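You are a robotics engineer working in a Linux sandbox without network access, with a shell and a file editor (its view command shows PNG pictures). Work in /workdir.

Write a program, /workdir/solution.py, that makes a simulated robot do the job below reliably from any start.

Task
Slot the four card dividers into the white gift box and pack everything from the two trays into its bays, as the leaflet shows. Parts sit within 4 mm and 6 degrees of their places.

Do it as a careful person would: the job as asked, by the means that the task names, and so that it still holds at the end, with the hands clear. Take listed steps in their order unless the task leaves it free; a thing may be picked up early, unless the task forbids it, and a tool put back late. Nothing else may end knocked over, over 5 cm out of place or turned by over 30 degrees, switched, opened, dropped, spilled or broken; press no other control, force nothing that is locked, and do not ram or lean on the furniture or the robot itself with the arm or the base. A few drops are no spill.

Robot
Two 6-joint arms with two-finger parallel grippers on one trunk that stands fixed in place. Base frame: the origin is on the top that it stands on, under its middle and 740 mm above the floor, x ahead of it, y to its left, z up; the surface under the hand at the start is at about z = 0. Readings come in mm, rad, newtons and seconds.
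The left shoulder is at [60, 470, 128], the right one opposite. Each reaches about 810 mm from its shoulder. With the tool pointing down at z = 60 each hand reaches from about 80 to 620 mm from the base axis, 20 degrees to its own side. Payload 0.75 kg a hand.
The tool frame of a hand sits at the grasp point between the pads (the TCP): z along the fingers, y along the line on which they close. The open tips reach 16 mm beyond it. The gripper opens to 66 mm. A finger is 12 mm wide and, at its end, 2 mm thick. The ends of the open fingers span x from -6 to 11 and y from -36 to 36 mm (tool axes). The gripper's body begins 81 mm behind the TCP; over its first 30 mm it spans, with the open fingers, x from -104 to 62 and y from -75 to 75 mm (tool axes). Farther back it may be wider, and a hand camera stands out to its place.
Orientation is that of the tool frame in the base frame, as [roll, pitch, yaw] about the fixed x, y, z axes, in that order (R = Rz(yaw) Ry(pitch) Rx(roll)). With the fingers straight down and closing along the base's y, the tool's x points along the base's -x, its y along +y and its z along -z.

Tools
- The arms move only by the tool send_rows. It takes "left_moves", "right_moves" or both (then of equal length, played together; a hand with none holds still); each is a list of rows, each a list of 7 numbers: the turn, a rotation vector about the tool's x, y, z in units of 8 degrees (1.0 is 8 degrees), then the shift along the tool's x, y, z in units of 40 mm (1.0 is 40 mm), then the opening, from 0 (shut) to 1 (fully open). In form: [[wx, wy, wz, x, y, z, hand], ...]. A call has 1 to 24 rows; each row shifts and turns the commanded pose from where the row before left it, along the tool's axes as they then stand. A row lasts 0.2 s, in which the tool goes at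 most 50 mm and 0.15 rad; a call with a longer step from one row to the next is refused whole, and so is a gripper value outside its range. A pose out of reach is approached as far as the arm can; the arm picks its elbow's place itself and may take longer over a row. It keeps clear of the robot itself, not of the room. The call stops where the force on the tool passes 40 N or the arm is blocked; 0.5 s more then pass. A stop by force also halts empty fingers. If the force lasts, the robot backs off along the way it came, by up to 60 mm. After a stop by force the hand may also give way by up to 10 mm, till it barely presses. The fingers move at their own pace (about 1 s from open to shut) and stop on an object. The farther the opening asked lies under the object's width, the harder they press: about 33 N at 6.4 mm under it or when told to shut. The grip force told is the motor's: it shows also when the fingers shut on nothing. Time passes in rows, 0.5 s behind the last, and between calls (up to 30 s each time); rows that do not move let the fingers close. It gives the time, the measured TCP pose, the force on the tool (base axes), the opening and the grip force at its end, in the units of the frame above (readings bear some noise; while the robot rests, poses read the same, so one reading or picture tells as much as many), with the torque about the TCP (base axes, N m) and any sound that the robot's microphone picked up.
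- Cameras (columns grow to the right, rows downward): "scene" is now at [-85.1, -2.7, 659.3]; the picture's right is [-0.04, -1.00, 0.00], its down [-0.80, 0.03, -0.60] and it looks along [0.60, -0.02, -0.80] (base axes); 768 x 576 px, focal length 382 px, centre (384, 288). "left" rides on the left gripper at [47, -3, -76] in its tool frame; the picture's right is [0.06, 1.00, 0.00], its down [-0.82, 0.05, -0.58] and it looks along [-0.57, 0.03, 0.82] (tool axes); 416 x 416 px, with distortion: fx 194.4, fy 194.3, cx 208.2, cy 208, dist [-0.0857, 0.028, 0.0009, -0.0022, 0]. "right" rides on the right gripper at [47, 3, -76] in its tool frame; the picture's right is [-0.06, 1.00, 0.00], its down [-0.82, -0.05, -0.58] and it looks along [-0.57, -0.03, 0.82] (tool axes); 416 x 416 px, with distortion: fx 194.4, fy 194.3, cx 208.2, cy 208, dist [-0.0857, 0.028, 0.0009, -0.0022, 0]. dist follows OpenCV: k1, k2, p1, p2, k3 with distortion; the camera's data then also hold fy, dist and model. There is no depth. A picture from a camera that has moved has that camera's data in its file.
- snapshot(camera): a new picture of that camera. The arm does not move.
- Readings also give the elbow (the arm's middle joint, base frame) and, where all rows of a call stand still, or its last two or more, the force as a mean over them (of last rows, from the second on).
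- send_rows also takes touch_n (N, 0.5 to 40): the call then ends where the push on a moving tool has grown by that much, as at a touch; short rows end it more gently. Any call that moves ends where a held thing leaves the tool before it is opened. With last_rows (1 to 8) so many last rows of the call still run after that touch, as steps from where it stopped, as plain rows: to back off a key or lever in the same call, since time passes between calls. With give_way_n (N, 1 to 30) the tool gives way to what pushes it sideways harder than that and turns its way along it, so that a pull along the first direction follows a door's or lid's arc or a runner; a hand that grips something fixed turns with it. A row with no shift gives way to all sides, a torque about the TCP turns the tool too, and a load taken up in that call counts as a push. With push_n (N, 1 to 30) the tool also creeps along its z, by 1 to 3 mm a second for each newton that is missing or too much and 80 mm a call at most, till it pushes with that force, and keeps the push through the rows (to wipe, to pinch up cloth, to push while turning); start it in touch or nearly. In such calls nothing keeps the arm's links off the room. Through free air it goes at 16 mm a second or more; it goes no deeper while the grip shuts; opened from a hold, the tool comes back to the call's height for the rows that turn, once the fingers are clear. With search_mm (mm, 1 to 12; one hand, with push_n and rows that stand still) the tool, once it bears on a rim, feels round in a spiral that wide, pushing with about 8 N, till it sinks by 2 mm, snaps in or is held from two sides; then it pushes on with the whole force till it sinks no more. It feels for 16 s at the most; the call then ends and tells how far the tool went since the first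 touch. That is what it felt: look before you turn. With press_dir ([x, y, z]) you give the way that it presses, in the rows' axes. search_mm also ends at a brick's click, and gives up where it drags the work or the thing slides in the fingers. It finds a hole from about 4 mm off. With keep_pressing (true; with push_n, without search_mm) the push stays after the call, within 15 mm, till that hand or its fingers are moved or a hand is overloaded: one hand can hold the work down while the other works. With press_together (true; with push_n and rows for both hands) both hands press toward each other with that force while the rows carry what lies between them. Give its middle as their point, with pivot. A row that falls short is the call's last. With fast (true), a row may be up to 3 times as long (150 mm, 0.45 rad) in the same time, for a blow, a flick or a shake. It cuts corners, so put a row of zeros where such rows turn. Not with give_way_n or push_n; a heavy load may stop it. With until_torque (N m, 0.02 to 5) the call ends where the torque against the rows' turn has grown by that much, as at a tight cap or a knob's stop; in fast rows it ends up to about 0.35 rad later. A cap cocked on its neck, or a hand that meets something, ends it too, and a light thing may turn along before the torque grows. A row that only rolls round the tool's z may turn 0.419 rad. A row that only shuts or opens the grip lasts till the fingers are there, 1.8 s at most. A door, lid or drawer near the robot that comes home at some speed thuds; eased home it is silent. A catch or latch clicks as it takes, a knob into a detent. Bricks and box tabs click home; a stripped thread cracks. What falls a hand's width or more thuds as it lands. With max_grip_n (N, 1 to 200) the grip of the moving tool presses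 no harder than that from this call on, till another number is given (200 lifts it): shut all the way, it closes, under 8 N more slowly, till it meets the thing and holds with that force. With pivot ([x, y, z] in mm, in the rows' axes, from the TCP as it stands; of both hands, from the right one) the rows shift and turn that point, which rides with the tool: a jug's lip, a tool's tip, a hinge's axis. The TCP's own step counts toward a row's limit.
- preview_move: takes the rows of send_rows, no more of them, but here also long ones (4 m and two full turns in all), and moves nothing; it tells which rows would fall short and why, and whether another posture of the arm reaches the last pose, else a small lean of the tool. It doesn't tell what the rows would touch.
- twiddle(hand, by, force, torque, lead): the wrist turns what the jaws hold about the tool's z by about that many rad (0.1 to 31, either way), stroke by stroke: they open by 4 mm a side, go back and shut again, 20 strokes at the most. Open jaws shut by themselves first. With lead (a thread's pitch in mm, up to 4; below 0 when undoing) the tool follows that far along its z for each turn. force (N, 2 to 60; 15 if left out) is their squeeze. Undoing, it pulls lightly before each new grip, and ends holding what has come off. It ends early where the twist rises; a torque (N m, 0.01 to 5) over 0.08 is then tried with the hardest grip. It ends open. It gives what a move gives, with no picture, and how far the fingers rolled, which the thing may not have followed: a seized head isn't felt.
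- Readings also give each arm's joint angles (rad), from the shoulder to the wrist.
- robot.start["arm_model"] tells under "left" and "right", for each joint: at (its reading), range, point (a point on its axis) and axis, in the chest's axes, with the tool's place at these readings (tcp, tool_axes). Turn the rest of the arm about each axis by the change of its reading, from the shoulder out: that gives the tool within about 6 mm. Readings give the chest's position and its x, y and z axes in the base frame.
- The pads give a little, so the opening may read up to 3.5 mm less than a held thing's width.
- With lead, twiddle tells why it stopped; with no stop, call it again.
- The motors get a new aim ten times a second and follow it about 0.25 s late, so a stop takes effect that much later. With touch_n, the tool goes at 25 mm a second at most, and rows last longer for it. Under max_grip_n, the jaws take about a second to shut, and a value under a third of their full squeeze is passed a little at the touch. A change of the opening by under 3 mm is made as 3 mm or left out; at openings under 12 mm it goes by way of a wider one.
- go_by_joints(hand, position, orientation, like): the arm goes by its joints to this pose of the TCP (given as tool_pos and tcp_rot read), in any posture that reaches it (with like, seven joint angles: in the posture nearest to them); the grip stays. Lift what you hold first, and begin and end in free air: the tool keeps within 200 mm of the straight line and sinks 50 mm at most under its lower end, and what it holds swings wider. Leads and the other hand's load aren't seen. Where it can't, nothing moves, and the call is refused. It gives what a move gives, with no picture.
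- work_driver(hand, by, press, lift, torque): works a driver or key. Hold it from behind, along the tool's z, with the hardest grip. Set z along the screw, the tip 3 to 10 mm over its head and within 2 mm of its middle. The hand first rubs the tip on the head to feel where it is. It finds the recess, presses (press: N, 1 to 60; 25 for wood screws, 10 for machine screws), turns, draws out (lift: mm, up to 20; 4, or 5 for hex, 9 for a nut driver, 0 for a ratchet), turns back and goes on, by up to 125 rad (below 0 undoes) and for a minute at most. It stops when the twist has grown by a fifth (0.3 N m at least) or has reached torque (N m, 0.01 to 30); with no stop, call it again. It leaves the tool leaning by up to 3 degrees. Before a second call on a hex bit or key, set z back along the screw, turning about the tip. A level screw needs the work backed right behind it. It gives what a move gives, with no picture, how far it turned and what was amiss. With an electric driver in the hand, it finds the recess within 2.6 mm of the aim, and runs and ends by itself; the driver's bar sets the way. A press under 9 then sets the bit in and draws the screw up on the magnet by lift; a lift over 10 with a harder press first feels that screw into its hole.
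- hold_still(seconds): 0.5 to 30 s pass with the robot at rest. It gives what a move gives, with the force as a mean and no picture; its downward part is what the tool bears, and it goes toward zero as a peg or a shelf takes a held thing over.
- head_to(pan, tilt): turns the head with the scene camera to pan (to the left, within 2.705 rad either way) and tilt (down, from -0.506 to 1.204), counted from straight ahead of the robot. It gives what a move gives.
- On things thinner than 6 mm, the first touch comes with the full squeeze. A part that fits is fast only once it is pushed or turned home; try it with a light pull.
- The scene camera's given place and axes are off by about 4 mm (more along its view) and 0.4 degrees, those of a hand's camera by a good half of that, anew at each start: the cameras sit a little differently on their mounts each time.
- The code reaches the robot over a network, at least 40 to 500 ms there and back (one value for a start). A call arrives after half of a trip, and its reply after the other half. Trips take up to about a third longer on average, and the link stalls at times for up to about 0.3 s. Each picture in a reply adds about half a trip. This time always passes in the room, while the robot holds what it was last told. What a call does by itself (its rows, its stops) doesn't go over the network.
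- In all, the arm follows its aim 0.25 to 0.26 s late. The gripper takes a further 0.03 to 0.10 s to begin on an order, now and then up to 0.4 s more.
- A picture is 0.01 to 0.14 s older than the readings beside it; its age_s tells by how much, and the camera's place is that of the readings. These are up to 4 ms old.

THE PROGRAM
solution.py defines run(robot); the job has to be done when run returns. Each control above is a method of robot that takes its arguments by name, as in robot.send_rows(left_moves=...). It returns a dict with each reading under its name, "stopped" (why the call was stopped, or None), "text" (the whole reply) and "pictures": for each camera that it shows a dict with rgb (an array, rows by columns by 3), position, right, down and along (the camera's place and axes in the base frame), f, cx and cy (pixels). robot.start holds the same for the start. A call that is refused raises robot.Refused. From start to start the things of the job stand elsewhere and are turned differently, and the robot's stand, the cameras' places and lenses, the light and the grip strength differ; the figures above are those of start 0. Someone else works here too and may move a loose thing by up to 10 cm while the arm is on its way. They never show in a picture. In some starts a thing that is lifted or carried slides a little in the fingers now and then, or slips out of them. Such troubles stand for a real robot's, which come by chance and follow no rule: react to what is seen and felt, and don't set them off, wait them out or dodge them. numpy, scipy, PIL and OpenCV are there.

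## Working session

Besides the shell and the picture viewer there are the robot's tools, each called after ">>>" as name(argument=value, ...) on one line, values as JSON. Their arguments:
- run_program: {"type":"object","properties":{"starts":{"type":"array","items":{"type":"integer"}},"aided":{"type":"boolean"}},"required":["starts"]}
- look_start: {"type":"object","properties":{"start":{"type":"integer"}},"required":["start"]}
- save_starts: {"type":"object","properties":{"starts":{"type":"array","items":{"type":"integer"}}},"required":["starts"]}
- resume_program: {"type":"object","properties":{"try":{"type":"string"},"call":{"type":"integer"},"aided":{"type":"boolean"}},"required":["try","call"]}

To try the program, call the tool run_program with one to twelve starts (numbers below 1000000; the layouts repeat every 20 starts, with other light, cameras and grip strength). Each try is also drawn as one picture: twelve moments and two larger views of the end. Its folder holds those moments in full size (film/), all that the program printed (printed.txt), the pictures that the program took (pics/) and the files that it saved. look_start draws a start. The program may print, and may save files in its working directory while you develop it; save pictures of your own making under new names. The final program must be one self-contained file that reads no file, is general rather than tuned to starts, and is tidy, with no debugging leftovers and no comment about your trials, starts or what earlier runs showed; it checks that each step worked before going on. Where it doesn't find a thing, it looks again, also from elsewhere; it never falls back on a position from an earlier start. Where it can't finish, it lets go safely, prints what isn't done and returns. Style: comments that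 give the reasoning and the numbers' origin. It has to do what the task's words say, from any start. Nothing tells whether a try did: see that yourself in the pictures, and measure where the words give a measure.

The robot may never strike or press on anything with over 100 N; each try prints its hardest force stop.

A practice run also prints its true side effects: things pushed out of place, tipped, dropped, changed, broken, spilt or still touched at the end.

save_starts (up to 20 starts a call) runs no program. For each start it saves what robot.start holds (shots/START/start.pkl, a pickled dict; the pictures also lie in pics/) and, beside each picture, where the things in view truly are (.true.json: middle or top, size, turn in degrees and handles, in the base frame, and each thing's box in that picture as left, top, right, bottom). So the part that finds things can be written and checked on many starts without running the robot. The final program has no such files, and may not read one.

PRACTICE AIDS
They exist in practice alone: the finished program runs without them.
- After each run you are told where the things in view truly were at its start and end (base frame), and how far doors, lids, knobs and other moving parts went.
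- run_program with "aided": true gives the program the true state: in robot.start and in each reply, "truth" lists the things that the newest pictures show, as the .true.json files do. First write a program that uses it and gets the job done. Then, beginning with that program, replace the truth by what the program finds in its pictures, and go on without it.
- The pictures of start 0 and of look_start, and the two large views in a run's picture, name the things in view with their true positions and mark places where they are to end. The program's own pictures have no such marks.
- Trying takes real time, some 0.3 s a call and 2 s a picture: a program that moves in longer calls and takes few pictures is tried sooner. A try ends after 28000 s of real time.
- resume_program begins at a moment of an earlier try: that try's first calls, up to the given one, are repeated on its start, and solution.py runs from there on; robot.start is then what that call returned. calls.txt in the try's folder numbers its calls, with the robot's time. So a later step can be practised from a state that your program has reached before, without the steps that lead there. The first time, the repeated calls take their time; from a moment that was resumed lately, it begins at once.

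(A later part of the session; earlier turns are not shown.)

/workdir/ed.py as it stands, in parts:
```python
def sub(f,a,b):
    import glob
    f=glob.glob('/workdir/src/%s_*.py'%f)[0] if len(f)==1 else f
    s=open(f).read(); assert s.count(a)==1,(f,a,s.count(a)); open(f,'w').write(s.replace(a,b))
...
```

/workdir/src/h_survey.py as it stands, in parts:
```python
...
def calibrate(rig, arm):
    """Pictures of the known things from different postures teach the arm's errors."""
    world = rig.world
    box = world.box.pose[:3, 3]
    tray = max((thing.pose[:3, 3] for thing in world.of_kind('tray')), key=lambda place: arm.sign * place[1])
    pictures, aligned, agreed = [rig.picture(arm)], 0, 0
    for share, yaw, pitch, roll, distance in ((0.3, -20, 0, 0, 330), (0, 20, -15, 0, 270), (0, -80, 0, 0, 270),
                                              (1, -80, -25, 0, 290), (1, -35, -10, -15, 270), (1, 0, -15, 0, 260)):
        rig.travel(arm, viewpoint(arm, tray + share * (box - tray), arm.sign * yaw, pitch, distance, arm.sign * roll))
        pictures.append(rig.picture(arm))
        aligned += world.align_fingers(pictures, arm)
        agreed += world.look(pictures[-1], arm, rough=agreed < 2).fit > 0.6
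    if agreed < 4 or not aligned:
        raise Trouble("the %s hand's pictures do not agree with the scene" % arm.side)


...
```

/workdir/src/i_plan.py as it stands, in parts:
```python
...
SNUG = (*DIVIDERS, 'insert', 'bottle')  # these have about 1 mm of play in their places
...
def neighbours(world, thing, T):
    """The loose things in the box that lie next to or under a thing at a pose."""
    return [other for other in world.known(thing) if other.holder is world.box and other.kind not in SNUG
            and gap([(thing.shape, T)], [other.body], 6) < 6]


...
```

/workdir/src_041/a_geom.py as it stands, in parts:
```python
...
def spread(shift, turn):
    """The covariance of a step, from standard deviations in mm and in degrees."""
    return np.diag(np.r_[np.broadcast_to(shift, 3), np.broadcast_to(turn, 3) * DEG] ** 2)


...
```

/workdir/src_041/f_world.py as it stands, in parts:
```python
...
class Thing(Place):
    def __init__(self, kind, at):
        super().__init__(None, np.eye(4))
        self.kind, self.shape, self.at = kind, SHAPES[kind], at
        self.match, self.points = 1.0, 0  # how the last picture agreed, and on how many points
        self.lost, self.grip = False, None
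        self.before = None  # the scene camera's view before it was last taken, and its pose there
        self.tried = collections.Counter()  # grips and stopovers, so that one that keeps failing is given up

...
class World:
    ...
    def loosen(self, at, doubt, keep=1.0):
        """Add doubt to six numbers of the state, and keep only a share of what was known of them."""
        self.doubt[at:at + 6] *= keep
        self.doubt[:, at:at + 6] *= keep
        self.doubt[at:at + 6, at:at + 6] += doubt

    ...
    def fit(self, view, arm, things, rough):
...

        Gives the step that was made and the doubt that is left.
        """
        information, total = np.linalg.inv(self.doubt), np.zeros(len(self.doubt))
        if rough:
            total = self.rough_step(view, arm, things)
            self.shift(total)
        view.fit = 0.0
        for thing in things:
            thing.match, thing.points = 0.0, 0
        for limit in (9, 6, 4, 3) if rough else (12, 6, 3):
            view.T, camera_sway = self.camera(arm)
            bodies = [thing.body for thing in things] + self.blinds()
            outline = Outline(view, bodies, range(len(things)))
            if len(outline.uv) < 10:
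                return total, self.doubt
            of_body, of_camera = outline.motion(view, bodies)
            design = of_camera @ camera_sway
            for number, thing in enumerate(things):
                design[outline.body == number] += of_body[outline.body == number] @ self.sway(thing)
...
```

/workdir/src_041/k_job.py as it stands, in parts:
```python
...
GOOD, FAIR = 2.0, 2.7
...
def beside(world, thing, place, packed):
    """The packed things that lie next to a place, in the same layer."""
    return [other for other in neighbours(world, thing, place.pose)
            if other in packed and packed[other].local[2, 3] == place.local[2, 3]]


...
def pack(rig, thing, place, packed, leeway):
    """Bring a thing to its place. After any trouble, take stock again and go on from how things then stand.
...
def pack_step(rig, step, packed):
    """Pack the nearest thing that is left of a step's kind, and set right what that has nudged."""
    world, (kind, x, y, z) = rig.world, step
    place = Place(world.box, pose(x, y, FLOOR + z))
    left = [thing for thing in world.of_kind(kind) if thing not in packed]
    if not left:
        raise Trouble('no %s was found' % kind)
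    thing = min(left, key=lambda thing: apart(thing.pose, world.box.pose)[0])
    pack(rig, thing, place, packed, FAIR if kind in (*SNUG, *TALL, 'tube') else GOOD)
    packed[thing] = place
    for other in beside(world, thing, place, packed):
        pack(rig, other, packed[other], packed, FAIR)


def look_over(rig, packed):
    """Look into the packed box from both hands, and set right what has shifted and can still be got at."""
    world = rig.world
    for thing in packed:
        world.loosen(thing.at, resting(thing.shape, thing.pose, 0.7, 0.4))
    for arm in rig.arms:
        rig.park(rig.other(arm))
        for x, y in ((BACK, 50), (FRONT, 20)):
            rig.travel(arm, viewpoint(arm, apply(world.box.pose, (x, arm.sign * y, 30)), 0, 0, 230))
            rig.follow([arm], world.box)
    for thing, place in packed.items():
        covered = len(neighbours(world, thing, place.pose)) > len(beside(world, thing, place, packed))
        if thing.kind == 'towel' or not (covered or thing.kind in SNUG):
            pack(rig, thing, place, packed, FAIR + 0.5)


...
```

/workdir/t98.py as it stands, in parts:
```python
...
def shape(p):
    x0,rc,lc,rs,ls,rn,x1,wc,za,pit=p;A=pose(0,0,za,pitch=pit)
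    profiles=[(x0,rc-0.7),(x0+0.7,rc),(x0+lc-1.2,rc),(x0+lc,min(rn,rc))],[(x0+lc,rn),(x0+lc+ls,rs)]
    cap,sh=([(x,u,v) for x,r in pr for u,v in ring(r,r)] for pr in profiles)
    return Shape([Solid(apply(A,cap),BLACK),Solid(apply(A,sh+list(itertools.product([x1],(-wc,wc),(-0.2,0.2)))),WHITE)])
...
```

```bash
cd /workdir && cat ed.py; cat > e78.py <<'E'
from ed import *
sub('f',"""        self.lost, self.grip = False, None
""","""        self.lost, self.grip = False, None
        self.covered = False  # packed under something else, where it can neither shift nor be made out
""")
sub('f',"""        for thing in things:
            # No shape is exact, so many pictures must not add up to certainty.
            self.loosen(thing.at, spread((0.1, 0.1, 0.02), (0.02, 0.02, 0.05)))
""","""        for thing in things:
            if not thing.covered:  # no shape is exact, so many pictures must not add up to certainty
                self.loosen(thing.at, spread((0.1, 0.1, 0.02), (0.02, 0.02, 0.05)))
""")
sub('k',"""    packed[thing] = place
    for other in beside""","""    packed[thing] = place
    for other in neighbours(world, thing, place.pose):
        other.covered |= other in packed and packed[other].local[2, 3] < place.local[2, 3]
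    for other in beside""")
sub('k',"""    world = rig.world
    for thing in packed:
        world.loosen""","""    world = rig.world
    in_sight = [thing for thing in packed if not thing.covered]
    for thing in in_sight:
        world.loosen""")
sub('k',"""    for thing, place in packed.items():
        covered = len(neighbours(world, thing, place.pose)) > len(beside(world, thing, place, packed))
        if thing.kind == 'towel' or not (covered or thing.kind in SNUG):
            pack(rig, thing, place, packed, FAIR + 0.5)
""","""    for thing in in_sight:
        if thing.kind not in SNUG:
            pack(rig, thing, packed[thing], packed, FAIR + 0.5)
""")
E
python3 e78.py; grep -n "def neighbours" -A8 src/*.py; cat build.py; cat src/a_geom.py
```

```text
def sub(f,a,b):
    import glob
    f=glob.glob('/workdir/src/%s_*.py'%f)[0] if len(f)==1 else f
    s=open(f).read(); assert s.count(a)==1,(f,a,s.count(a)); open(f,'w').write(s.replace(a,b))
def cut(f,a,b,new):
    import glob
    f=glob.glob('/workdir/src/%s_*.py'%f)[0] if len(f)==1 else f
    s=open(f).read();i=s.index(a);j=s.index(b,i) if b else len(s);open(f,'w').write(s[:i]+new+s[j:])
src/i_plan.py:134:def neighbours(world, thing, T):
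src/i_plan.py-135-    """The loose things in the box that lie next to or under a thing at a pose."""
src/i_plan.py-136-    return [other for other in world.known(thing) if other.holder is world.box and other.kind not in SNUG
src/i_plan.py-137-            and gap([(thing.shape, T)], [other.body], 6) < 6]
src/i_plan.py-138-
src/i_plan.py-139-
src/i_plan.py-140-def centred(world, thing, place):
src/i_plan.py-141-    """Where to let go for a place: up to 2 mm off it, in the middle of the room that ribs and neighbours leave."""
src/i_plan.py-142-    place = Place(place.holder, place.local @ pose(*OFFSETS.get(thing.kind, (0, 0))))
import sys,glob
src=''.join(open(f).read() for f in sorted(glob.glob('/workdir/src/[a-z]_*.py')))
for f in sys.argv[1:]: src+='\n\n'+open(f).read()
open('/workdir/solution.py','w').write(src)
compile(src,'solution.py','exec')
import collections
import copy
import functools
import itertools

import cv2
import numpy as np
from scipy.linalg import block_diag
from scipy.spatial import ConvexHull, KDTree
from scipy.spatial.transform import Rotation

DEG = np.pi / 180


class Trouble(Exception):
    """A step did not work out; the text says which."""


# ----------------------------------------------------------------------------
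# Poses: 4 x 4 matrices, lengths in mm
# ----------------------------------------------------------------------------
def pose(x=0.0, y=0.0, z=0.0, yaw=0.0, pitch=0.0, roll=0.0):
    """A pose from a place and from turns in degrees (roll first, yaw last)."""
    T = np.eye(4)
    T[:3, :3] = Rotation.from_euler('xyz', [roll, pitch, yaw], degrees=True).as_matrix()
    T[:3, 3] = x, y, z
    return T


def inv(T):
    out = np.eye(4)
    out[:3, :3] = T[:3, :3].T
    out[:3, 3] = -T[:3, :3].T @ T[:3, 3]
    return out


def apply(T, points):
    return np.asarray(points, float) @ T[:3, :3].T + T[:3, 3]


def twist(step):
    """The pose of a small step: a shift in mm and a rotation vector."""
    T = np.eye(4)
    T[:3, :3] = cv2.Rodrigues(np.array(step[3:], float))[0]
    T[:3, 3] = step[:3]
    return T


def step_of(T):
    return np.r_[T[:3, 3], Rotation.from_matrix(T[:3, :3]).as_rotvec()]


def adjoint(T):
    """Turns a small step of the frame T into the same motion of the frame it is given in."""
    out = np.zeros((6, 6))
    out[:3, :3] = out[3:, 3:] = T[:3, :3]
    out[:3, 3:] = np.cross(T[:3, 3], T[:3, :3].T).T
    return out


def shifted(T, shift):
    out = T.copy()
    out[:3, 3] += shift
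    return out


def raised(T, height):
    return shifted(T, (0, 0, height))


def between(A, B, share):
    return A @ twist(share * step_of(inv(A) @ B))


def apart(A, B):
    """The distance in mm and the angle in degrees between two poses."""
    step = step_of(inv(A) @ B)
    return np.linalg.norm(step[:3]), np.linalg.norm(step[3:]) / DEG


def yaw_of(T):
    return np.arctan2(T[1, 0], T[0, 0]) / DEG


def tilt_of(T):
    return np.arccos(np.clip(T[2, 2], -1, 1)) / DEG


def unit(v):
    return v / np.maximum(np.linalg.norm(v, axis=-1, keepdims=True), 1e-9)


def spread(shift, turn):
    """The covariance of a step, from standard deviations in mm and in degrees."""
    return np.diag(np.r_[np.broadcast_to(shift, 3), np.broadcast_to(turn, 3) * DEG] ** 2)


def seen_from(T, frame, doubt):
    """The covariance of a step of T, from that of a frame that moves with it."""
    change = adjoint(inv(T) @ frame)
    return change @ doubt @ change.T


def about(point, turn):
    """The motion that turns about a point."""
    return pose(*point) @ turn @ inv(pose(*point))


# ----------------------------------------------------------------------------
# Shapes: every thing is a few convex solids with a rough colour
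# ----------------------------------------------------------------------------
class Solid:
    """The convex hull of some points, with samples along its edges."""

    def __init__(self, points, colour=(30, 30, 30), spacing=2.0):
        self.points = np.array(points, float)
        self.colour, self.spacing = np.array(colour, float), spacing
        hull = ConvexHull(self.points)
        self.planes = np.unique(np.round(hull.equations, 5) + 0.0, axis=0)
        self.low, self.high = self.points.min(0), self.points.max(0)
        self.middle = (self.low + self.high) / 2
        self.radius = np.linalg.norm(self.points - self.middle, axis=1).max()
        rows = []
        for face, (corners, beside) in enumerate(zip(hull.simplices, hull.neighbors)):
            for k, other in enumerate(beside):
                n1, n2 = hull.equations[face, :3], hull.equations[other, :3]
                if other < face or n1 @ n2 > 0.9999:
                    continue
                a, b = np.delete(corners, k)
                length = np.linalg.norm(self.points[a] - self.points[b])
                count = max(1, int(round(length / spacing)))
                rows += [[a, b, (i + 0.5) / count, length / count, *n1, *n2] for i in range(count)]
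        self.samples = np.array(rows)

    def edges(self):
        """Rows of place, direction, length, and the normals of the two faces."""
        a, b = (self.points[self.samples[:, k].astype(int)] for k in (0, 1))
        return np.c_[a + (b - a) * self.samples[:, 2:3], unit(b - a), self.samples[:, 3:]]

    def enter(self, origin, rays):
        """How far along each ray it is hit (inf: missed), and the normal there."""
        outside = self.planes[:, :3] @ origin + self.planes[:, 3]
        slope = rays @ self.planes[:, :3].T
        slope[np.abs(slope) < 1e-9] = 1e-9
        far = -outside / slope
        way_in = np.where(slope < 0, far, -np.inf)
        face = way_in.argmax(1)
        near = way_in[np.arange(len(rays)), face]
        hit = (near > 0) & (near <= np.where(slope > 0, far, np.inf).min(1))
        return np.where(hit, near, np.inf), self.planes[face, :3]


def block(xs, ys, zs, colour=(30, 30, 30), round_off=0.0, spacing=2.0):
    """A cuboid; its edges may be rounded off with a radius."""
    if not round_off:
        return Solid(list(itertools.product(xs, ys, zs)), colour, spacing)
    ball = np.maximum(np.eye(3), np.tan(22.5 * DEG))
    limits = np.sort([xs, ys, zs], axis=1)
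    points = []
    for corner in itertools.product((0, 1), repeat=3):
        sign = 2 * np.array(corner) - 1
        points += [limits[range(3), corner] + sign * round_off * (b - 1) for b in ball]
    return Solid(points, colour, spacing)


def ring(rx, ry, count=20):
    turn = (np.arange(count) + 0.5) * 2 * np.pi / count
    return np.c_[rx * np.cos(turn), ry * np.sin(turn)]


def turned(profile, colour, y=0.0):
    """A round solid about z, from (radius, height) pairs."""
    return Solid([(u, y + v, z) for r, z in profile for u, v in ring(r, r)], colour)


class Shape:
    """A round shape doesn't show a turn about its z. A glossy face mirrors what lies behind it, and so
    vanishes, when it is seen at a grazing angle: one whose sine is under `gloss`. In a search, its hue
    may be off by `tolerance`; that has to be small for plain card, which has nearly the table's hue."""

    def __init__(self, solids, is_round=False, gloss=0.0, tolerance=0.2):
        self.solids, self.is_round, self.gloss, self.tolerance = solids, is_round, gloss, tolerance
        self.edges = np.vstack([s.edges() for s in solids])
        self.corners = np.vstack([s.points for s in solids])
        self.frame = np.vstack([self.corners, self.edges[:, :3]])
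        self.low, self.high = self.corners.min(0), self.corners.max(0)
        self.middle = (self.low + self.high) / 2
        self.radius = np.linalg.norm(self.corners - self.middle, axis=1).max()

    def distance(self, points, limit):
        """How far the nearest of the points lies outside (below 0: inside), up to a limit."""
        points = points[((points > self.low - limit) & (points < self.high + limit)).all(1)]
        for solid in self.solids if len(points) else ():
            near = points[((points > solid.low - limit) & (points < solid.high + limit)).all(1)]
            if len(near):
                limit = min(limit, (near @ solid.planes[:, :3].T + solid.planes[:, 3]).max(1).min())
        return limit


def joined(bodies):
    """One shape from several (shape, pose) bodies."""
    return Shape([Solid(apply(T, solid.points), solid.colour, solid.spacing) for shape, T in bodies
                  for solid in shape.solids])


def lowest(shape, T):
    return apply(T, shape.corners)[:, 2].min()


def gap(some, others, limit=10.0):
    """The least distance between two lists of (shape, pose) bodies, up to a limit."""
    for (a, A), (b, B) in itertools.product(some, others):
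        T = inv(B) @ A
        middle = apply(T, a.middle)
        if np.linalg.norm(middle - np.clip(middle, b.low, b.high)) < a.radius + max(limit, 0):
            reach = max(limit, 0.1)
            limit = min(limit, b.distance(apply(T, a.frame), reach), a.distance(apply(inv(T), b.frame), reach))
    return limit


def near_sphere(origin, rays, middle, radius):
    to = middle - origin
    along = rays @ to
    return (to @ to - along ** 2 < radius ** 2) & (along > -radius)


TABLE = (175, 143, 80)
DARK = 20.0  # added to colours before their log, so that grain in black parts makes no edges


def cast(bodies, origin, rays):
    """Trace unit rays through (shape, pose) bodies and onto the table.

    Gives the depth, the number of the body hit (-1: none), the log of the colour there, and how much
    the face looks up. The light comes from above, so that makes it brighter.
    """
    depth = np.where(rays[:, 2] < -1e-3, -origin[2] / np.minimum(rays[:, 2], -1e-3), np.inf)
    owner, up = np.full(len(rays), -1), np.ones(len(rays))
    colour = np.tile(TABLE, (len(rays), 1)).astype(float)
    for number, (shape, T) in enumerate(bodies):
        close = np.flatnonzero(near_sphere(origin, rays, apply(T, shape.middle), shape.radius))
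        if not len(close):
            continue
        start, local = apply(inv(T), origin), rays[close] @ T[:3, :3]
        for solid in shape.solids:
            near = near_sphere(start, local, solid.middle, solid.radius)
            if near.any():
                far, normal = solid.enter(start, local[near])
                first = (far < depth[close[near]]) & ((normal * local[near]).sum(1) < -shape.gloss)
                some = close[near][first]
                depth[some], owner[some] = far[first], number
                colour[some], up[some] = solid.colour, np.maximum(normal[first] @ T[2, :3], 0)
    light = np.log(colour * (0.55 + 0.45 * up)[:, None] + DARK)
    # In front of the trays the table is bare, and upright faces of white or black things take on its tan.
    tanned = (np.minimum(depth, 1e4) * rays[:, 0] < 185 - origin[0]) & (np.ptp(colour, axis=1) < 30)
    return depth, owner, light + (0.4 * (1 - up) * tanned)[:, None] * (np.log(TABLE) - light), up
```

```bash
cd /workdir && cat src/b_view.py src/c_things.py
```

```text
# ----------------------------------------------------------------------------
# Pictures, and the edges of shapes in them
# ----------------------------------------------------------------------------
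class View:
    """One picture. T is the camera's pose (x right, y down, z along)."""

    def __init__(self, picture):
        self.rgb = np.asarray(picture['rgb'])
        self.smooth = cv2.GaussianBlur(self.rgb.astype(np.float32), (0, 0), 0.5) + np.float32(DARK)
        self.f = np.array([picture['f'], picture.get('fy', picture['f'])], float)
        # The centre is given from the picture's corner; arrays count from the first pixel's middle.
        self.centre = np.array([picture['cx'], picture['cy']], float) - 0.5
        self.dist = np.asarray(picture.get('dist', np.zeros(5)), float)
        axes = np.array([picture['right'], picture['down'], picture['along']], float).T
        self.T = np.eye(4)
        self.T[:3, :3] = Rotation.from_matrix(axes).as_matrix()
        self.T[:3, 3] = picture['position']
        # Only the hands' cameras distort, and the gripper's body may cover their last rows.
        self.size = np.array(self.rgb.shape[1::-1]) * (1, 0.87 if self.dist.any() else 1)

    def pixel(self, points):
        """Project points that are given in the camera's own axes."""
        depth = np.maximum(points[..., 2], 1.0)
        x, y = points[..., 0] / depth, points[..., 1] / depth
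        if self.dist.any():
            # Far outside the lens's field its polynomial means nothing, so it is capped there.
            r2 = np.minimum(x * x + y * y, 3.0)
            k1, k2, p1, p2, k3 = self.dist
            gain = 1 + r2 * (k1 + r2 * (k2 + r2 * k3))
            x, y = (x * gain + 2 * p1 * x * y + p2 * (r2 + 2 * x * x),
                    y * gain + 2 * p2 * x * y + p1 * (r2 + 2 * y * y))
        return np.stack([x, y], -1) * self.f + self.centre

    def project(self, points):
        return self.pixel(apply(inv(self.T), points))

    def sees(self, uv, margin=3):
        return ((uv >= margin) & (uv <= self.size - 1 - margin)).all(-1)


def sample(image, uv):
    """An image's values between its pixels. OpenCV takes the places in rows of limited length."""
    flat = uv.reshape(-1, 2).astype(np.float32)
    padded = np.r_[flat, np.zeros((-len(flat) % 1024 or 1024, 2), np.float32)].reshape(-1, 1024, 2)
    values = cv2.remap(image, padded, None, cv2.INTER_LINEAR, borderMode=cv2.BORDER_REPLICATE)
    return values.reshape(-1, *image.shape[2:])[:len(flat)].reshape(*uv.shape[:-1], *image.shape[2:])


def telling_change(changes):
    """The mix of colour channels that best shows each of some changes of log colour.

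    A shadow easily reverses a small change of brightness, so there the change of hue counts.
    Deep shade reverses a large one too, so a strong change of hue counts alone.
    """
    bright = changes.mean(1, keepdims=True)
    hue = changes - bright
    size = np.linalg.norm(hue, axis=1, keepdims=True)
    share = (size < 0.53) * bright ** 4 / (bright ** 4 + np.clip(size, 1e-4, 0.15) ** 4)
    return unit(hue + share * bright) / np.sqrt(3)


class Outline:
    """Points on the visible edges of the wanted bodies, as a view should show them.

    For each point: its body, its place on that body, its pixel, the edge's normal in the
    picture, and the colours and bodies expected before and behind the edge along that normal.
    """

    def __init__(self, view, bodies, wanted, spacing=3.0):
        origin, rows = view.T[:3, 3], []
        for number in wanted:
            shape, T = bodies[number]
            e = shape.edges
            sight = unit(e[:, :3] - apply(inv(T), origin))
            front1, front2 = ((sight * e[:, k:k + 3]).sum(1) < -shape.gloss for k in (7, 10))
            crease = (e[:, 7:10] * e[:, 10:13]).sum(1) < 0.6
            index = np.flatnonzero((front1 != front2) | (crease & front1))
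            to_camera = inv(view.T) @ T
            P, tangent = apply(to_camera, e[index, :3]), e[index, 3:6] @ to_camera[:3, :3].T
            uv = view.pixel(P)
            run = (view.pixel(P + 0.1 * tangent) - uv) * 10
            length = np.linalg.norm(run, axis=1) * e[index, 6] * ((P[:, 2] > 15) & view.sees(uv))
            keep = np.diff(np.floor(np.r_[0, np.cumsum(length)] / spacing)) > 0
            rows.append(np.c_[np.full(len(P), number), index, e[index, :3], P, tangent, uv, unit(run)][keep])
        rows = np.vstack(rows)
        body, P, uv = rows[:, 0].astype(int), rows[:, 5:8], rows[:, 11:13]
        normal = np.c_[-rows[:, 14], rows[:, 13]]
        across = unit(np.cross(P, rows[:, 8:11]))
        across *= np.sign(((view.pixel(P + 0.1 * across) - uv) * normal).sum(1))[:, None]
        # One ray meets the edge, and one passes 0.6 px to either side of it.
        rays = np.vstack([unit(unit(P) + side * 0.6 / view.f[0] * across) for side in (0, -1, 1)])
        rays = rays @ view.T[:3, :3].T
        depth, owner, colour, up = (np.array(np.split(values, 3)) for values in cast(bodies, origin, rays))
        distance = np.linalg.norm(P, axis=1)
        # What lies close behind the edge of a light top face is in the thing's shade: darker by a third, as measured.
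        shady = (np.abs(depth[1:] - distance - 32) < 28) & (up[:0:-1] > 0.6) & (colour[:0:-1].mean(2) > np.log(110))
        colour[1:][shady] -= 0.35
        change = telling_change(colour[2] - colour[1])
        contrast = (change * (colour[2] - colour[1])).sum(1)
        keep = (depth[0] > distance - 0.8) & (contrast > 0.08) & (owner[1:] == body).any(0)
        # Where a thing stands on something, its edge is lost in the shade of the corner.
        foot = (rows[:, 4] < 1.5) & (depth[1:].max(0) < distance + 5)
        keep &= ~foot
        self.body, self.index, self.local = body[keep], rows[keep, 1].astype(int), rows[keep, 2:5]
        self.uv, self.normal = uv[keep], normal[keep]
        self.colours, self.owners = colour[1:, keep], owner[1:, keep]
        self.change, self.contrast = change[keep], contrast[keep]

    def keep(self, which):
        for name in ('body', 'index', 'local', 'uv', 'normal', 'change', 'contrast'):
            setattr(self, name, getattr(self, name)[which])
        self.colours, self.owners = self.colours[:, which], self.owners[:, which]

    def points(self, bodies):
        poses = np.array([T for _, T in bodies])[self.body]
        return np.einsum('nij,nj->ni', poses[:, :3, :3], self.local) + poses[:, :3, 3]

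    def motion(self, view, bodies):
        """Project anew; tell how far each point moves along its normal for a step of its body
        and for one of the camera."""
        P = apply(inv(view.T), self.points(bodies))
        self.uv = view.pixel(P)
        pull = np.stack([((view.pixel(P + 0.05 * axis) - self.uv) * self.normal).sum(1) / 0.05
                         for axis in np.eye(3)], 1)
        turns = np.array([T[:3, :3] for _, T in bodies])[self.body]
        on_body = np.einsum('nji,nj->ni', turns, pull @ view.T[:3, :3].T)
        by_turn = np.cross(self.local, on_body)
        by_turn[np.array([shape.is_round for shape, _ in bodies])[self.body], 2] = 0
        return np.c_[on_body, by_turn], -np.c_[pull, np.cross(P, pull)]

    def seen(self, view):
        """The log of the colours that the picture has on both sides of each point."""
        return np.log(sample(view.smooth, np.stack([self.uv + k * self.normal for k in (-1.5, 1.5)]))) - view.tint

    def find_edges(self, view, reach):
        """Up to four edges within reach px of each point: their offsets and worth (0 to 1)."""
        reach = np.broadcast_to(reach, len(self.uv))[:, None]
        far = np.ceil(reach.max(initial=1.0)) + 1
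        offsets = np.arange(-far, far + 0.1, 0.5)
        along = np.c_[self.normal[:, 1], -self.normal[:, 0]]
        line = self.uv[:, None] + self.normal[:, None] * offsets[:, None]
        profile = sum(sample(view.smooth, line + along[:, None] * k) for k in (-1.2, 0, 1.2)) / 3
        # Blur acts on the plain values, so they place an edge; their log weighs it, in shade too.
        plain, log = (np.einsum('nkc,nc->nk', values, self.change) for values in (profile, np.log(profile)))
        slope = plain[:, 2:] - plain[:, :-2]
        before, here, after = slope[:, :-2], slope[:, 1:-1], slope[:, 2:]
        bend = np.minimum(before - 2 * here + after, -1e-9)
        place = offsets[2:-2] + 0.25 * np.clip((before - after) / bend, -1, 1)
        # A sharp edge spreads over about 3 px, and shade may take half of its contrast.
        strong = np.clip(self.contrast / 7, 0.025, 0.09)[:, None]
        worth = np.clip((log[:, 3:-1] - log[:, 1:-3] - 0.008) / strong, 0, 1)
        worth *= (here >= before) & (here > after) & (np.abs(place) <= reach) & view.sees(line[:, 2:-2], 1)
        best = np.argsort(-worth * (1 - 0.05 * np.abs(place) / reach), axis=1)[:, :4]
        return np.take_along_axis(place, best, 1), np.take_along_axis(worth, best, 1)


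def settle(design, places, worth, information, offset, widths):
    """Robust least squares: the step that puts the points on edges found near them.

    Each point is shared among its edges by how well they agree; the width of that agreement
    shrinks from pass to pass. `information` and `offset` are the prior: the weight of, and the
    way back to, what was believed before. Also gives the new information and each point's fit.
    """
    step = np.zeros(design.shape[1])
    for width in widths:
        width = np.broadcast_to(width, len(places))
        miss = places - (design @ step)[:, None]
        share = worth * np.exp(-0.5 * (miss / width[:, None]) ** 2)
        share /= share.sum(1, keepdims=True) + 0.25
        # Errors along one edge go together: seven points count as one of 0.4 px.
        weight = share.sum(1) / (7 * np.maximum(0.4, 0.5 * width) ** 2)
        aim = (share * places).sum(1) / (share.sum(1) + 1e-9)
        normal = design.T @ (design * weight[:, None]) + information
        step = np.linalg.solve(normal, design.T @ (weight * aim) + information @ offset)
    miss = places - (design @ step)[:, None]
    return step, normal, (worth * np.exp(-0.5 * (miss / 0.9) ** 2)).max(1, initial=0)


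# ----------------------------------------------------------------------------
# The kit. Sizes are measured from close pictures. Each frame has its origin in the middle of
# the thing's underside, with the axes it has in the packed box: x to the back, y to the left.
# ----------------------------------------------------------------------------
WHITE, BOARD, CARD, BLACK = (235, 230, 220), (255, 246, 230), (215, 185, 140), (45, 43, 40)
BOX_X, BOX_Y, RIM, WALL = 95.0, 129.5, 62.0, 2.5
FLOOR = 4.0                                   # of the box and of the trays
SLOTS_Y, SLOT_X = (81.3, 34.3, -56.8), -27.5  # the middles between the pairs of guide ribs
CARD_TOP = FLOOR + 36
HOLES = (-16.1, 16.1)                         # of the insert
RACK_PITCH = 32.3                             # from one divider to the next, on their tray
LEAFLET = 500.0                               # its stand begins behind the trays, this far from the robot


def box_shape():
    x, y = BOX_X - WALL, BOX_Y - WALL
    solids = [block((-x, x), (-y, y), (0, FLOOR), (205, 198, 185), spacing=20)]
    for s in (-1, 1):
        solids += [block((s * x, s * BOX_X), (-BOX_Y, BOX_Y), (0, RIM), BOARD),
                   block((-BOX_X, BOX_X), (s * y, s * BOX_Y), (0, RIM), BOARD)]
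        for k in (-1, 1):
            solids += [block((s * x, s * (x - 3)), (slot + 2.4 * k, slot + 4.8 * k), (FLOOR, CARD_TOP), WHITE)
                       for slot in SLOTS_Y]
            solids.append(block((SLOT_X + 2.4 * k, SLOT_X + 4.8 * k), (s * y, s * (y - 3)), (FLOOR, CARD_TOP), WHITE))
    return Shape(solids)


def tray_shape(with_rack=False):
    """The rack holds each of the four dividers between two pairs of low posts."""
    solids = [block((-139, 139), (-139, 139), (0, FLOOR), (98, 88, 78), spacing=20)]
    for s in (-1, 1):
        solids += [block((s * 133.2, s * 140), (-137, 137), (0, 11), (92, 64, 45), 2, 4),
                   block((-137, 137), (s * 133.2, s * 140), (0, 11), (92, 64, 45), 2, 4)]
        solids += [block((x + 2 * s, x + 6 * s), (y - 6, y + 6), (FLOOR, 16), (92, 64, 45), spacing=4)
                   for x in 115 - RACK_PITCH * np.arange(4 * with_rack) for y in (62, -73)]
    return Shape(solids)


def short_divider_shape():
    """It has a notch from above, with a flared mouth, where the long divider crosses."""
    solids = [block((-91.3, 91.3), (-1.5, 1.5), (0, 18), CARD)]
    for s in (-1, 1):
        side = [(s * 91.3, 1), (s * 91.3, 36), (SLOT_X + s * 2.2, 1), (SLOT_X + s * 2.2, 33), (SLOT_X + s * 3.9, 36)]
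        solids.append(Solid([(x, y, z) for x, z in side for y in (-1.5, 1.5)], CARD))
    return Shape(solids, tolerance=0.07)


def long_divider_shape():
    """It has three slits from below."""
    ends = [126] + [slot + s * 2.2 for slot in SLOTS_Y for s in (1, -1)] + [-126]
    return Shape([block((-1.5, 1.5), (-126, 126), (18, 36), CARD)]
                 + [block((-1.5, 1.5), ends[i:i + 2], (0, 35), CARD) for i in (0, 2, 4, 6)], tolerance=0.07)


TUBE_AXIS = pose(1.3, 0, 10.2, pitch=4.9)  # as it lies, it slopes down from the cap to the crimp


def tube_shape():
    profiles = [(-56, 11), (-55.3, 11.7), (-38.2, 11.7), (-37, 11.2)], [(-37, 11.2), (-34.2, 12.05)]
    cap, shoulder = ([(x, u, v) for x, r in profile for u, v in ring(r, r)] for profile in profiles)
    crimp = list(itertools.product([56], (-19.7, 19.7), (-0.2, 0.2)))
    return Shape([Solid(apply(TUBE_AXIS, cap), BLACK), Solid(apply(TUBE_AXIS, shoulder + crimp), WHITE)])


def cable_shape():
    """An oval coil of twelve pieces with a black strap across it. As a spiral, it is thicker on one side."""
    def section(turn):
        way = np.array([np.cos(turn), np.sin(turn)])
        outer, inner = (27.5, 18.5) * way + (0, 1), (20, 12) * way + (0.5, -1)
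        return [(*spot, z) for side, top in ((outer, outer - way), (inner, inner + way))
                for spot, z in ((top, 1), (side, 3), (side, 14.5), (top, 16.5))]
    coil = [Solid(section(k * np.pi / 6) + section((k + 1) * np.pi / 6), (225, 218, 198)) for k in range(12)]
    return Shape(coil + [block((-4.9, 4.9), (-19.3, 19.3), (0.7, 17.3), BLACK, 2)])


def brick(length, width, height, colour, round_off=0.0):
    return block((-length / 2, length / 2), (-width / 2, width / 2), (0, height), colour, round_off)


def towel_shape():
    towel = brick(108, 40.6, 18, (255, 250, 240), 4)
    band = [(x, y * 1.01, z * 1.01) for x in (-12, 12) for _, y, z in towel.points]
    return Shape([towel, Solid(band, (210, 168, 110))])


SHAPES = {
    'box': box_shape(),
    'tray': tray_shape(),
    'tray with rack': tray_shape(with_rack=True),
    'short divider': short_divider_shape(),
    'long divider': long_divider_shape(),
    'tube': tube_shape(),
    'charger': Shape([brick(48, 32.3, 24, WHITE, 2.1)]),
    # The insert's two holes are drawn as dark discs.
    'insert': Shape([brick(54, 66, 30, (215, 188, 140))]
                    + [turned([(15.5, 29), (15.5, 30.1)], (95, 75, 50), y) for y in HOLES]),
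    'dental kit': Shape([brick(112, 27, 16.5, (88, 150, 130))]),
    'comb': Shape([brick(112, 27, 16.5, (215, 135, 150))]),
    'cotton buds': Shape([brick(112, 27, 16.5, (130, 165, 75))]),
    'cable': cable_shape(),
    'tea': Shape([brick(54, 38, 30, (220, 195, 50))]),
    'towel': towel_shape(),
    'battery': Shape([block((-42, 42), (-14.05, -13), (6, 56), (175, 178, 175), spacing=100),  # its label
                      brick(100.5, 28, 64, (72, 110, 195), 4.6)], gloss=0.12),
    'bottle': Shape([turned([(13, 0), (14.1, 1), (14.1, 55), (9.5, 66)], (170, 95, 48)),
                     turned([(10, 66), (10, 83.7), (9.7, 84)], BLACK),
                     turned([(14.2, 11.5), (14.2, 43.5)], (255, 230, 175))], is_round=True),
}
DIVIDERS, CARTONS = ('short divider', 'long divider'), ('dental kit', 'comb', 'cotton buds')
FURNITURE = ('box', 'tray')
LARGE = 160.0  # only their shapes have a greater radius

# Most shapes are the same after half a turn, so marks have to tell a thing's sides apart. A mark is a line with plain
# places on either side, than which it is darker by a share. Its lack counts against a pose, unless glare can hide it.
Mark = collections.namedtuple('Mark', 'first last aside darker lack', defaults=(0.3, 0.2))
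MARKS = {
    'short divider': [Mark((SLOT_X, 0, 21), (SLOT_X, 0, 33), (8, 0, 0))],                  # the notch
    'long divider': [Mark((0, y, 3), (0, y, 15), (0, 8, 0)) for y in SLOTS_Y],             # the slits
    'tube': [Mark((-9, -4, 20), (-9, 4, 20), (-8, 0, 0.5))],                               # the bar code
    'charger': [Mark((-24, -3, 9), (-24, 3, 9), (0, 11, 0)),                               # the socket
                *(Mark((6, y, 24), (18, y, 24), (0, 4, 0), 0.1, 0) for y in (-6.3, 6.3))],  # the folded pins
    'tea': [Mark((-13, y, 30), (13, y, 30), (0, 11.5, 0)) for y in (1.3, -5.3)],           # the print
    **dict.fromkeys(CARTONS, [Mark((-12, 0.5, 16.5), (12, 0.5, 16.5), (0, 10, 0), 0.15),
                              Mark((-12, -6.3, 16.5), (12, -6.3, 16.5), (0, 3.3, 0), 0.1, 0)]),
    'battery': [Mark((0, -14, 15), (0, -14, 49), (45, 0, 0), -0.4)],                       # the label
}
```

```bash
cd /workdir && cat > e79.py <<'E'
from ed import *
sub('k',"other.covered |= other in packed and packed[other].local[2, 3] < place.local[2, 3]","other.covered |= other.shape.high[2] <= z")
E
python3 e79.py; cat src/d_arm.py src/e_find.py
```

```text
# ----------------------------------------------------------------------------
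# The arms
# ----------------------------------------------------------------------------
OPEN = 66.0
TIP = 16.0                              # the fingertips lie this far beyond the TCP
POINT = (4, 0, TIP)                     # and this is their middle
DOWN = np.diag([-1.0, 1.0, -1.0, 1.0])  # the tool pointing down, closing along y
JOINTS = [0, 1, 3, 4, 5, 6]             # the third of the seven readings is no joint on this arm
STIFFNESS = np.array([80, 80, 80, 10, 10, 10])  # N m a rad, from the forces read against the joints' lag


def finger_shape(side, swell=0.0):
    """One finger, measured from its pad. It is a wedge: 10 mm wide and sharp at the tip."""
    def level(z, x0, x1, y0, y1):
        return [(x, side * y, z) for x in (x0 - swell, x1 + swell) for y in (y0 - swell / 2, y1 + swell)]
    tip, waist = level(TIP + swell, -1.3, 8.9, 0.5, 0.8), level(-25, -16, 16.8, 4.1, 19.9)
    return Shape([Solid(tip + waist),
                  Solid(waist + level(-38, -22, 27, 5, 25) + level(-57, -28, 27, 6, 26) + level(-78, -18, 18, 6, 26),
                        spacing=6)])


def finger_bulk(side):
    """The room that a finger needs, measured by pushing it against an edge at several depths."""
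    levels = ((TIP, -6, 10, 1.8), (-34, -20, 21, 19.5), (-57, -28, 27, 26), (-78, -18, 18, 26))
    return Shape([Solid([(x, side * y, z) for z, x0, x1, thick in levels for x in (x0, x1) for y in (0, thick)])])


FINGERS = {side: finger_shape(side) for side in (-1, 1)}
FINGER_BULKS = {side: finger_bulk(side) for side in (-1, 1)}
FINGER_BLINDS = {side: finger_shape(side, 1.2) for side in (-1, 1)}  # what they hide, with a margin
# The gripper's body, the wrist, and the housing that stands out on the side away from the camera.
PALM = Shape([block((-36, 36), (-77, 77), (-114, -76), spacing=8), block((-34, 34), (-34, 34), (-230, -114), spacing=8),
              block((-106, -30), (-30, 30), (-165, -81), spacing=8)])
LENS = Shape([block((30, 63), (-18, 18), (-92, -68), spacing=8)])
LINK = Shape([block((-45, 45), (-45, 45), (-30, 336), spacing=40)])  # the upper arm and the forearm, 306 and 300 mm
# The foot and the mast of the scene camera, between the arms. The robot keeps its hands off them, as preview_move tells.
MAST = Shape([block((-90, 30), (-30, 30), (0, 160), spacing=15), block((-120, -20), (-30, 30), (160, 700), spacing=15)])
SHOULDER = Shape([block((-55, 55), (-55, 55), (0, 170), spacing=15)])


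def hand_bodies(T, opening, fingers=FINGER_BULKS):
    return [(fingers[s], T @ pose(y=s * opening / 2)) for s in (-1, 1)] + [(PALM, T), (LENS, T)]


def link_between(a, b):
    T = np.eye(4)
    T[:3, 2], T[:3, 3] = unit(b - a), a
    T[:3, 0] = unit(np.cross(T[:3, 2], (0.01, 0.01, 1)))
    T[:3, 1] = np.cross(T[:3, 2], T[:3, 0])
    return LINK, T


def backed_off(T, height):
    """A tool pose raised in the plane of its pads, so that even a hand that leans sideways slides off a thing."""
    up = (0, 0, 1) - T[2, 1] * T[:3, 1]
    return shifted(T, height * up / up[2])


def glide(A, B, share):
    """A tool pose between two. Turning by yaw keeps the wrist off the end of its range."""
    a, b = (Rotation.from_matrix((T @ DOWN)[:3, :3]).as_euler('xyz', degrees=True) for T in (A, B))
    roll, pitch, yaw = a + share * (b - a)
    return pose(*(A[:3, 3] + share * (B[:3, 3] - A[:3, 3])), yaw, pitch, roll) @ DOWN


class Arm:
    """An arm's geometry, where it truly is, and how it trails its command.

    `error` is what the pictures have taught: the offsets of the six joint readings, then a step
    each for the arm's foot, for the camera's mount, and for what is left over near this posture.
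    """

    def __init__(self, side, start, at):
        self.side, self.sign, self.at = side, 1 if side == 'left' else -1, at
        model, chest = start['arm_model'][side], np.array(start['chest position'], float)
        self.zero = np.array(model['at'])[JOINTS]
        self.limits = np.array(model['range'])[JOINTS]
        self.points = np.array(model['point'])[JOINTS] + chest
        self.axes = unit(np.array(model['axis'])[JOINTS])
        self.tool = pose(*(model['tcp'] + chest))
        self.tool[:3, :3] = Rotation.from_matrix(np.array(model['tool_axes']).T).as_matrix()
        self.foot = pose(*self.points[0, :2])
        self.error = np.zeros(24)
        self.read(start)
        self.mount = inv(self.reading) @ View(start['pictures'][side]).T
        self.aim, self.opening = None, OPEN  # what was last commanded: joint angles (None: unknown) and mm
        # Friction: a joint trails its command by `sag`, plus or minus `stick` by the way it last went
        # (`heading`, -1 to 1). In rad, measured with small steps. The shoulder carries the arm's weight.
        self.sag = np.array([0, -22, -4.5, 0, -1.5, 0]) / 1000
        self.stick = np.array([2.5, 20, 7.5, 2.5, 3, 3]) / 1000
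        self.heading = np.zeros(6)

    def read(self, reply):
        self.reading = pose(*reply[self.side + '_tool_pos'], *np.array(reply[self.side + '_tcp_rot'])[::-1] / DEG)
        # The pose is read more finely than the joints, so they are worked back from it.
        rough = np.array(reply[self.side + '_joint angles'])[JOINTS]
        self.q = self.solve(self.reading, rough, rough)
        self.width, self.squeeze = reply[self.side + '_gripper_width'], reply[self.side + '_gripper_force']
        self.pose = self.true(self.q)

    def chain(self, q):
        """The tool's pose, and a point on each joint's axis and its direction."""
        T, points, axes = np.eye(4), [], []
        for point, axis, angle in zip(self.points, self.axes, q - self.zero):
            points.append(apply(T, point))
            axes.append(T[:3, :3] @ axis)
            link = twist(np.r_[0, 0, 0, axis * angle])
            link[:3, 3] = point - link[:3, :3] @ point
            T = T @ link
        return T @ self.tool, np.array(points), np.array(axes)

    def jacobian(self, q):
        """The tool's pose and its step, in its own axes, for a turn of each joint."""
        T, points, axes = self.chain(q)
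        return T, np.c_[np.cross(axes, T[:3, 3] - points) @ T[:3, :3], axes @ T[:3, :3]].T

    def solve(self, target, q, otherwise=None):
        """The joint angles for a pose by the arm's model, from a guess, if there are any."""
        for _ in range(25):
            T, J = self.jacobian(q)
            change = np.linalg.solve(J, step_of(inv(T) @ target))
            q = q + change * min(1, 0.4 / (np.abs(change).max() + 1e-12))
            if np.abs(change).max() < 2e-5:
                return q
        return otherwise

    def stand(self):
        return self.foot @ twist(self.error[6:12]) @ inv(self.foot)

    def true(self, q):
        return self.stand() @ self.chain(q + self.error[:6])[0] @ twist(self.error[18:])

    def camera(self):
        return self.pose @ self.mount @ twist(self.error[12:18])

    def nominal(self, T):
        return inv(self.stand()) @ T @ inv(twist(self.error[18:]))

    def wrist(self, T):
        """The way from the shoulder to the wrist, for a true pose."""
        return apply(self.nominal(T) @ inv(self.tool), self.points[4]) - self.points[1]

    def stretch(self, T):
        """The arm is straight at 606 mm."""
        return np.linalg.norm(self.wrist(T))

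    def elbow_out(self, T):
        """How far the elbow swings out sideways beyond the shoulder, as it does when the arm folds."""
        x, y, z = self.wrist(T)
        rise = np.arctan2(z, np.hypot(x, y)) + np.arccos(min(1.0, self.stretch(T) / 606))
        return 306 * np.cos(rise) * self.sign * y / np.hypot(x, y)

    def has_room(self, T):
        """Whether elbow and wrist stay off the trunk, and off the wall that stands 180 mm beside the shoulder."""
        x, y, z = self.wrist(T)
        return self.elbow_out(T) < 70 and x > -70 and self.sign * y < 80 and z > 0 and np.hypot(x, y) > 90

    def joints_for(self, T, guess=None, margin=0.05):
        """The joint readings at which the tool is truly at a pose; None if it can't get there."""
        if self.stretch(T) > 596:
            return None
        q = self.solve(self.nominal(T), (self.q if guess is None else guess) + self.error[:6])
        if q is None:
            return None
        q = q - self.error[:6]
        return q if ((q > self.limits[:, 0] + margin) & (q < self.limits[:, 1] - margin)).all() else None

    def bodies(self, fingers=FINGER_BULKS):
        points = apply(self.stand(), self.chain(self.q + self.error[:6])[1])
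        return (hand_bodies(self.pose, self.width, fingers)
                + [link_between(points[1], points[2]), link_between(points[2], points[4])])

    def aims_along(self, waypoints, pace):
        """Joint commands, one a row, that lead through true poses in spite of the friction."""
        aims, q, here = [], self.q, self.pose
        for there in waypoints:
            distance, angle = apart(here, there)
            count = int(np.ceil(max(distance / pace, angle / (pace / 5.5), 1e-6)))
            # Longer stretches start and end gently.
            shares = np.arange(1, count + 1) / count if count < 3 else np.r_[np.arange(count) + 0.5, count] / count
            for share in shares:
                goal = self.joints_for(glide(here, there, share), q)
                if goal is None:
                    raise Trouble('the %s arm cannot reach %s' % (self.side, there[:3, 3].round()))
                # A joint that has only a little way to go gets only a part of its friction made up for.
                turn = np.clip((goal - q) / (0.002, 0.002, 0.003, 0.004, 0.004, 0.004), -1, 1)
                self.heading += np.abs(turn) * (np.sign(turn) - self.heading)
                aims.append(goal + self.sag + self.stick * self.heading)
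                q = goal
            here = there
        return aims

    def lead_for(self, force):
        """By how much the commands must lead the joints for the fingertips to exert a force in N."""
        T, points, axes = self.chain(self.q)
        return np.cross(axes, apply(T, POINT) - points) @ force / 1000 / STIFFNESS

    def rows_for(self, aims):
        """Each command as a step from the one before, split where it is too long for one row."""
        rows = []
        for aim in aims:
            A, B = self.chain(self.aim)[0], self.chain(aim)[0]
            distance, angle = apart(A, B)
            count = int(np.ceil(max(distance / 49, angle / 8.4, 1e-6)))
            poses = [between(A, B, k / count) for k in range(count + 1)]
            rows += [step_of(inv(a) @ b) for a, b in zip(poses, poses[1:])]
            self.aim = aim
        return [[*(step[3:] / (8 * DEG)), *(step[:3] / 40)] for step in rows]

    def learn_lag(self):
        """After a free move, take in a part of the lag that was not foreseen; much of it is chance."""
        news = np.clip(self.aim - self.q - self.sag - self.stick * self.heading, -0.012, 0.012)
        share = np.array([0, 0.5, 0, 0, 0, 0]) * np.abs(self.heading)
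        self.sag += 0.4 * (1 - share) * news
        self.stick += 0.4 * share * news * np.sign(self.heading)


# ----------------------------------------------------------------------------
# Finding a thing in a picture
# ----------------------------------------------------------------------------
def likeness(seen, colour, tolerance=0.2):
    """How well colours match (0 to 1), from their logs. Shade and blur may darken and dull one."""
    bright = (seen - colour).mean(-1)
    seen, colour = seen - seen.mean(-1, keepdims=True), colour - colour.mean(-1, keepdims=True)
    vivid = np.clip((seen * colour).sum(-1) / ((colour ** 2).sum(-1) + 1e-6), 1 - 2.25 * tolerance, 1 + 1.25 * tolerance)
    hue = ((seen - vivid[..., None] * colour) ** 2).sum(-1)
    return np.exp(-0.5 * (hue / tolerance ** 2 + (bright / np.where(bright > 0, 0.4, 0.55)) ** 2))


def agreement(view, outline, fit, number):
    """The share of a body's outline that is there, less if it has the wrong colour."""
    own = outline.owners == number
    colour = likeness(outline.seen(view)[own], outline.colours[own]).mean()
    return fit[outline.body == number].mean() * min(1.0, colour / 0.65)


def search(view, shape, T, half, turns, cell, count):
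    """The likeliest poses of a shape, shifted from T by up to `half` and turned by any of `turns`.

    A pose scores where the shape's colour lies just inside its outline and not just outside.
    Seen on level planes, a shift of the shape is a shift of the picture, which makes that quick.
    """
    n, pad = int(half / cell), int((1.3 * shape.radius + 12) / cell)
    grid = np.arange(-n - pad, n + pad + 1) * cell
    middle = apply(T, shape.middle)
    plane = np.stack(np.meshgrid(grid + middle[0], grid + middle[1], [0.0], indexing='ij'), -1)[:, :, 0]
    logs, maps, best, best_turn = {}, {}, np.zeros((2 * n + 1,) * 2, np.float32), np.zeros((2 * n + 1,) * 2)
    for turn in turns:
        body = [(shape, about(middle, pose(yaw=turn)) @ T)]
        spacing = shape.radius * view.f[0] / np.linalg.norm(view.T[:3, 3] - middle) / 9
        outline = Outline(view, body, [0], spacing)
        points = outline.points(body)
        points[:, 2] = np.round(points[:, 2] / (3 * cell)) * 3 * cell
        uv = view.project(points)
        to_plane = np.linalg.inv(np.stack([view.project(points + axis) - uv for axis in np.eye(3)[:2]], 2))
        sides = [points[:, :2] - middle[:2] + np.einsum('nij,nj->ni', to_plane, outline.uv - uv + k * outline.normal)
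                 for k in (-1.4, 1.4)]
        sides = np.clip(np.round(np.array(sides) / cell).astype(int) + pad, 0, 2 * pad)
        total, full = np.zeros_like(best), 1e-6
        for side, i in zip(*np.nonzero(outline.owners == 0)):
            colour, height = outline.colours[side, i], points[i, 2]
            key = (height, *np.round(colour / 0.3))
            if height not in logs:
                logs[height] = np.log(sample(view.smooth, view.project(plane + (0, 0, height)))) - view.tint
            if key not in maps:
                maps[key] = likeness(logs[height], colour, shape.tolerance).astype(np.float32)
            (a, b), (c, d) = sides[side, i], sides[1 - side, i]
            total += maps[key][a:a + 2 * n + 1, b:b + 2 * n + 1] - maps[key][c:c + 2 * n + 1, d:d + 2 * n + 1]
            full += 1 if outline.owners[1 - side, i] else 1 - likeness(outline.colours[1 - side, i], colour, shape.tolerance)
        best_turn[total / full > best] = turn
        best = np.maximum(best, total / full)
    peaks = np.argwhere((best == cv2.dilate(best, np.ones((5, 5)))) & (best > 0))
    peaks = peaks[np.argsort(-best[peaks[:, 0], peaks[:, 1]])[:count]]
    return [(best[i, j], pose((i - n) * cell, (j - n) * cell) @ about(middle, pose(yaw=best_turn[i, j])) @ T)
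            for i, j in peaks]


def hunt(views, outlines, bodies, frame, doubt):
    """The step of a frame that best lays outlines, moving with it, on the edges in their pictures.

    Many steps within the doubt are tried; each round closes in on the best ones with less blur.
    """
    random, mean, cloud = np.random.default_rng(0), np.zeros(6), 1.5 * doubt
    for blur, count in ((4.0, 4000), (3.0, 1000), (2.0, 600), (1.3, 600)):
        steps = random.multivariate_normal(mean, cloud, count)
        turns, scores = Rotation.from_rotvec(-steps[:, 3:]).as_matrix(), []
        for view, outline in zip(views, outlines):
            log = np.log(cv2.GaussianBlur(view.smooth, (0, 0), blur / 2))
            points = apply(inv(frame), outline.points(bodies)) @ turns + steps[:, None, :3]
            uv = view.pixel(apply(inv(view.T) @ frame, points))
            change = sample(log, uv + blur * outline.normal) - sample(log, uv - blur * outline.normal)
            score = np.clip((change * outline.change).sum(2) / np.maximum(outline.contrast, 0.3), -0.6, 0.6)
            scores.append(score * view.sees(uv))
        score = np.hstack(scores).mean(1) - 0.001 * (steps @ np.linalg.inv(doubt) * steps).sum(1)
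        best = steps[np.argsort(-score)[:12]]
        mean, cloud = best[:4].mean(0), 1.5 * np.cov(best.T) + 0.03 * cloud
    return mean


def sights(views, bodies, spacing):
    """The views that show enough of the first body, and its outlines in them."""
    outlines = [Outline(view, bodies + view.blinds, [0], spacing) for view in views]
    enough = [len(outline.uv) >= 8 for outline in outlines]
    return list(itertools.compress(views, enough)), list(itertools.compress(outlines, enough))


def snap(views, shape, T, others, doubt, reaches=(4.0, 2.5)):
    """Pull one shape onto the pictures' edges. Gives its pose, the share of its visible outline
    that is there (and in the right colour), and the number of points on that outline."""
    first, information = T, np.linalg.inv(doubt)
    for reach in reaches:
        bodies = [(shape, T)] + others
        views, outlines = sights(views, bodies, 2.0)
        if not views:
            return T, 0.0, 0
        design = np.vstack([outline.motion(view, bodies)[0] for view, outline in zip(views, outlines)])
        places, worth = np.hstack([outline.find_edges(view, reach) for view, outline in zip(views, outlines)])
        step, _, fit = settle(design, places, worth, information, step_of(inv(T) @ first),
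                              np.maximum(0.7, reach * np.array([0.5, 0.35, 0.25])))
        T = T @ twist(step)
    matches, counts = [], [len(outline.uv) for outline in outlines]
    for view, outline, part in zip(views, outlines, np.split(fit, np.cumsum(counts))):
        outline.motion(view, [(shape, T)] + others)
        matches.append(agreement(view, outline, part, 0))
    # A close view has many more points than a far one, but must not outvote it.
    return T, np.average(matches, weights=np.minimum(counts, 150)), len(fit)


def snaps(views, shape, T, others, doubt, count):
    """`snap` from several starts all over a doubt, since the edges of other things may trap a single one."""
    steps = np.r_[np.zeros((1, 6)), np.random.default_rng(0).multivariate_normal(np.zeros(6), doubt, count - 1)]
    return [snap(views, shape, T @ twist(step), others, doubt) for step in steps]


def home_in(views, shape, T, others, doubt):
    """Like `snap`, but from anywhere within a wide doubt."""
    bodies = [(shape, T)] + others
    showing, outlines = sights(views, bodies, 9.0 if shape.radius > LARGE else 4.0)
    if not showing:
        return T, 0.0, 0
    return snap(views, shape, T @ twist(hunt(showing, outlines, bodies, T, doubt)), others, doubt / 9)
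```

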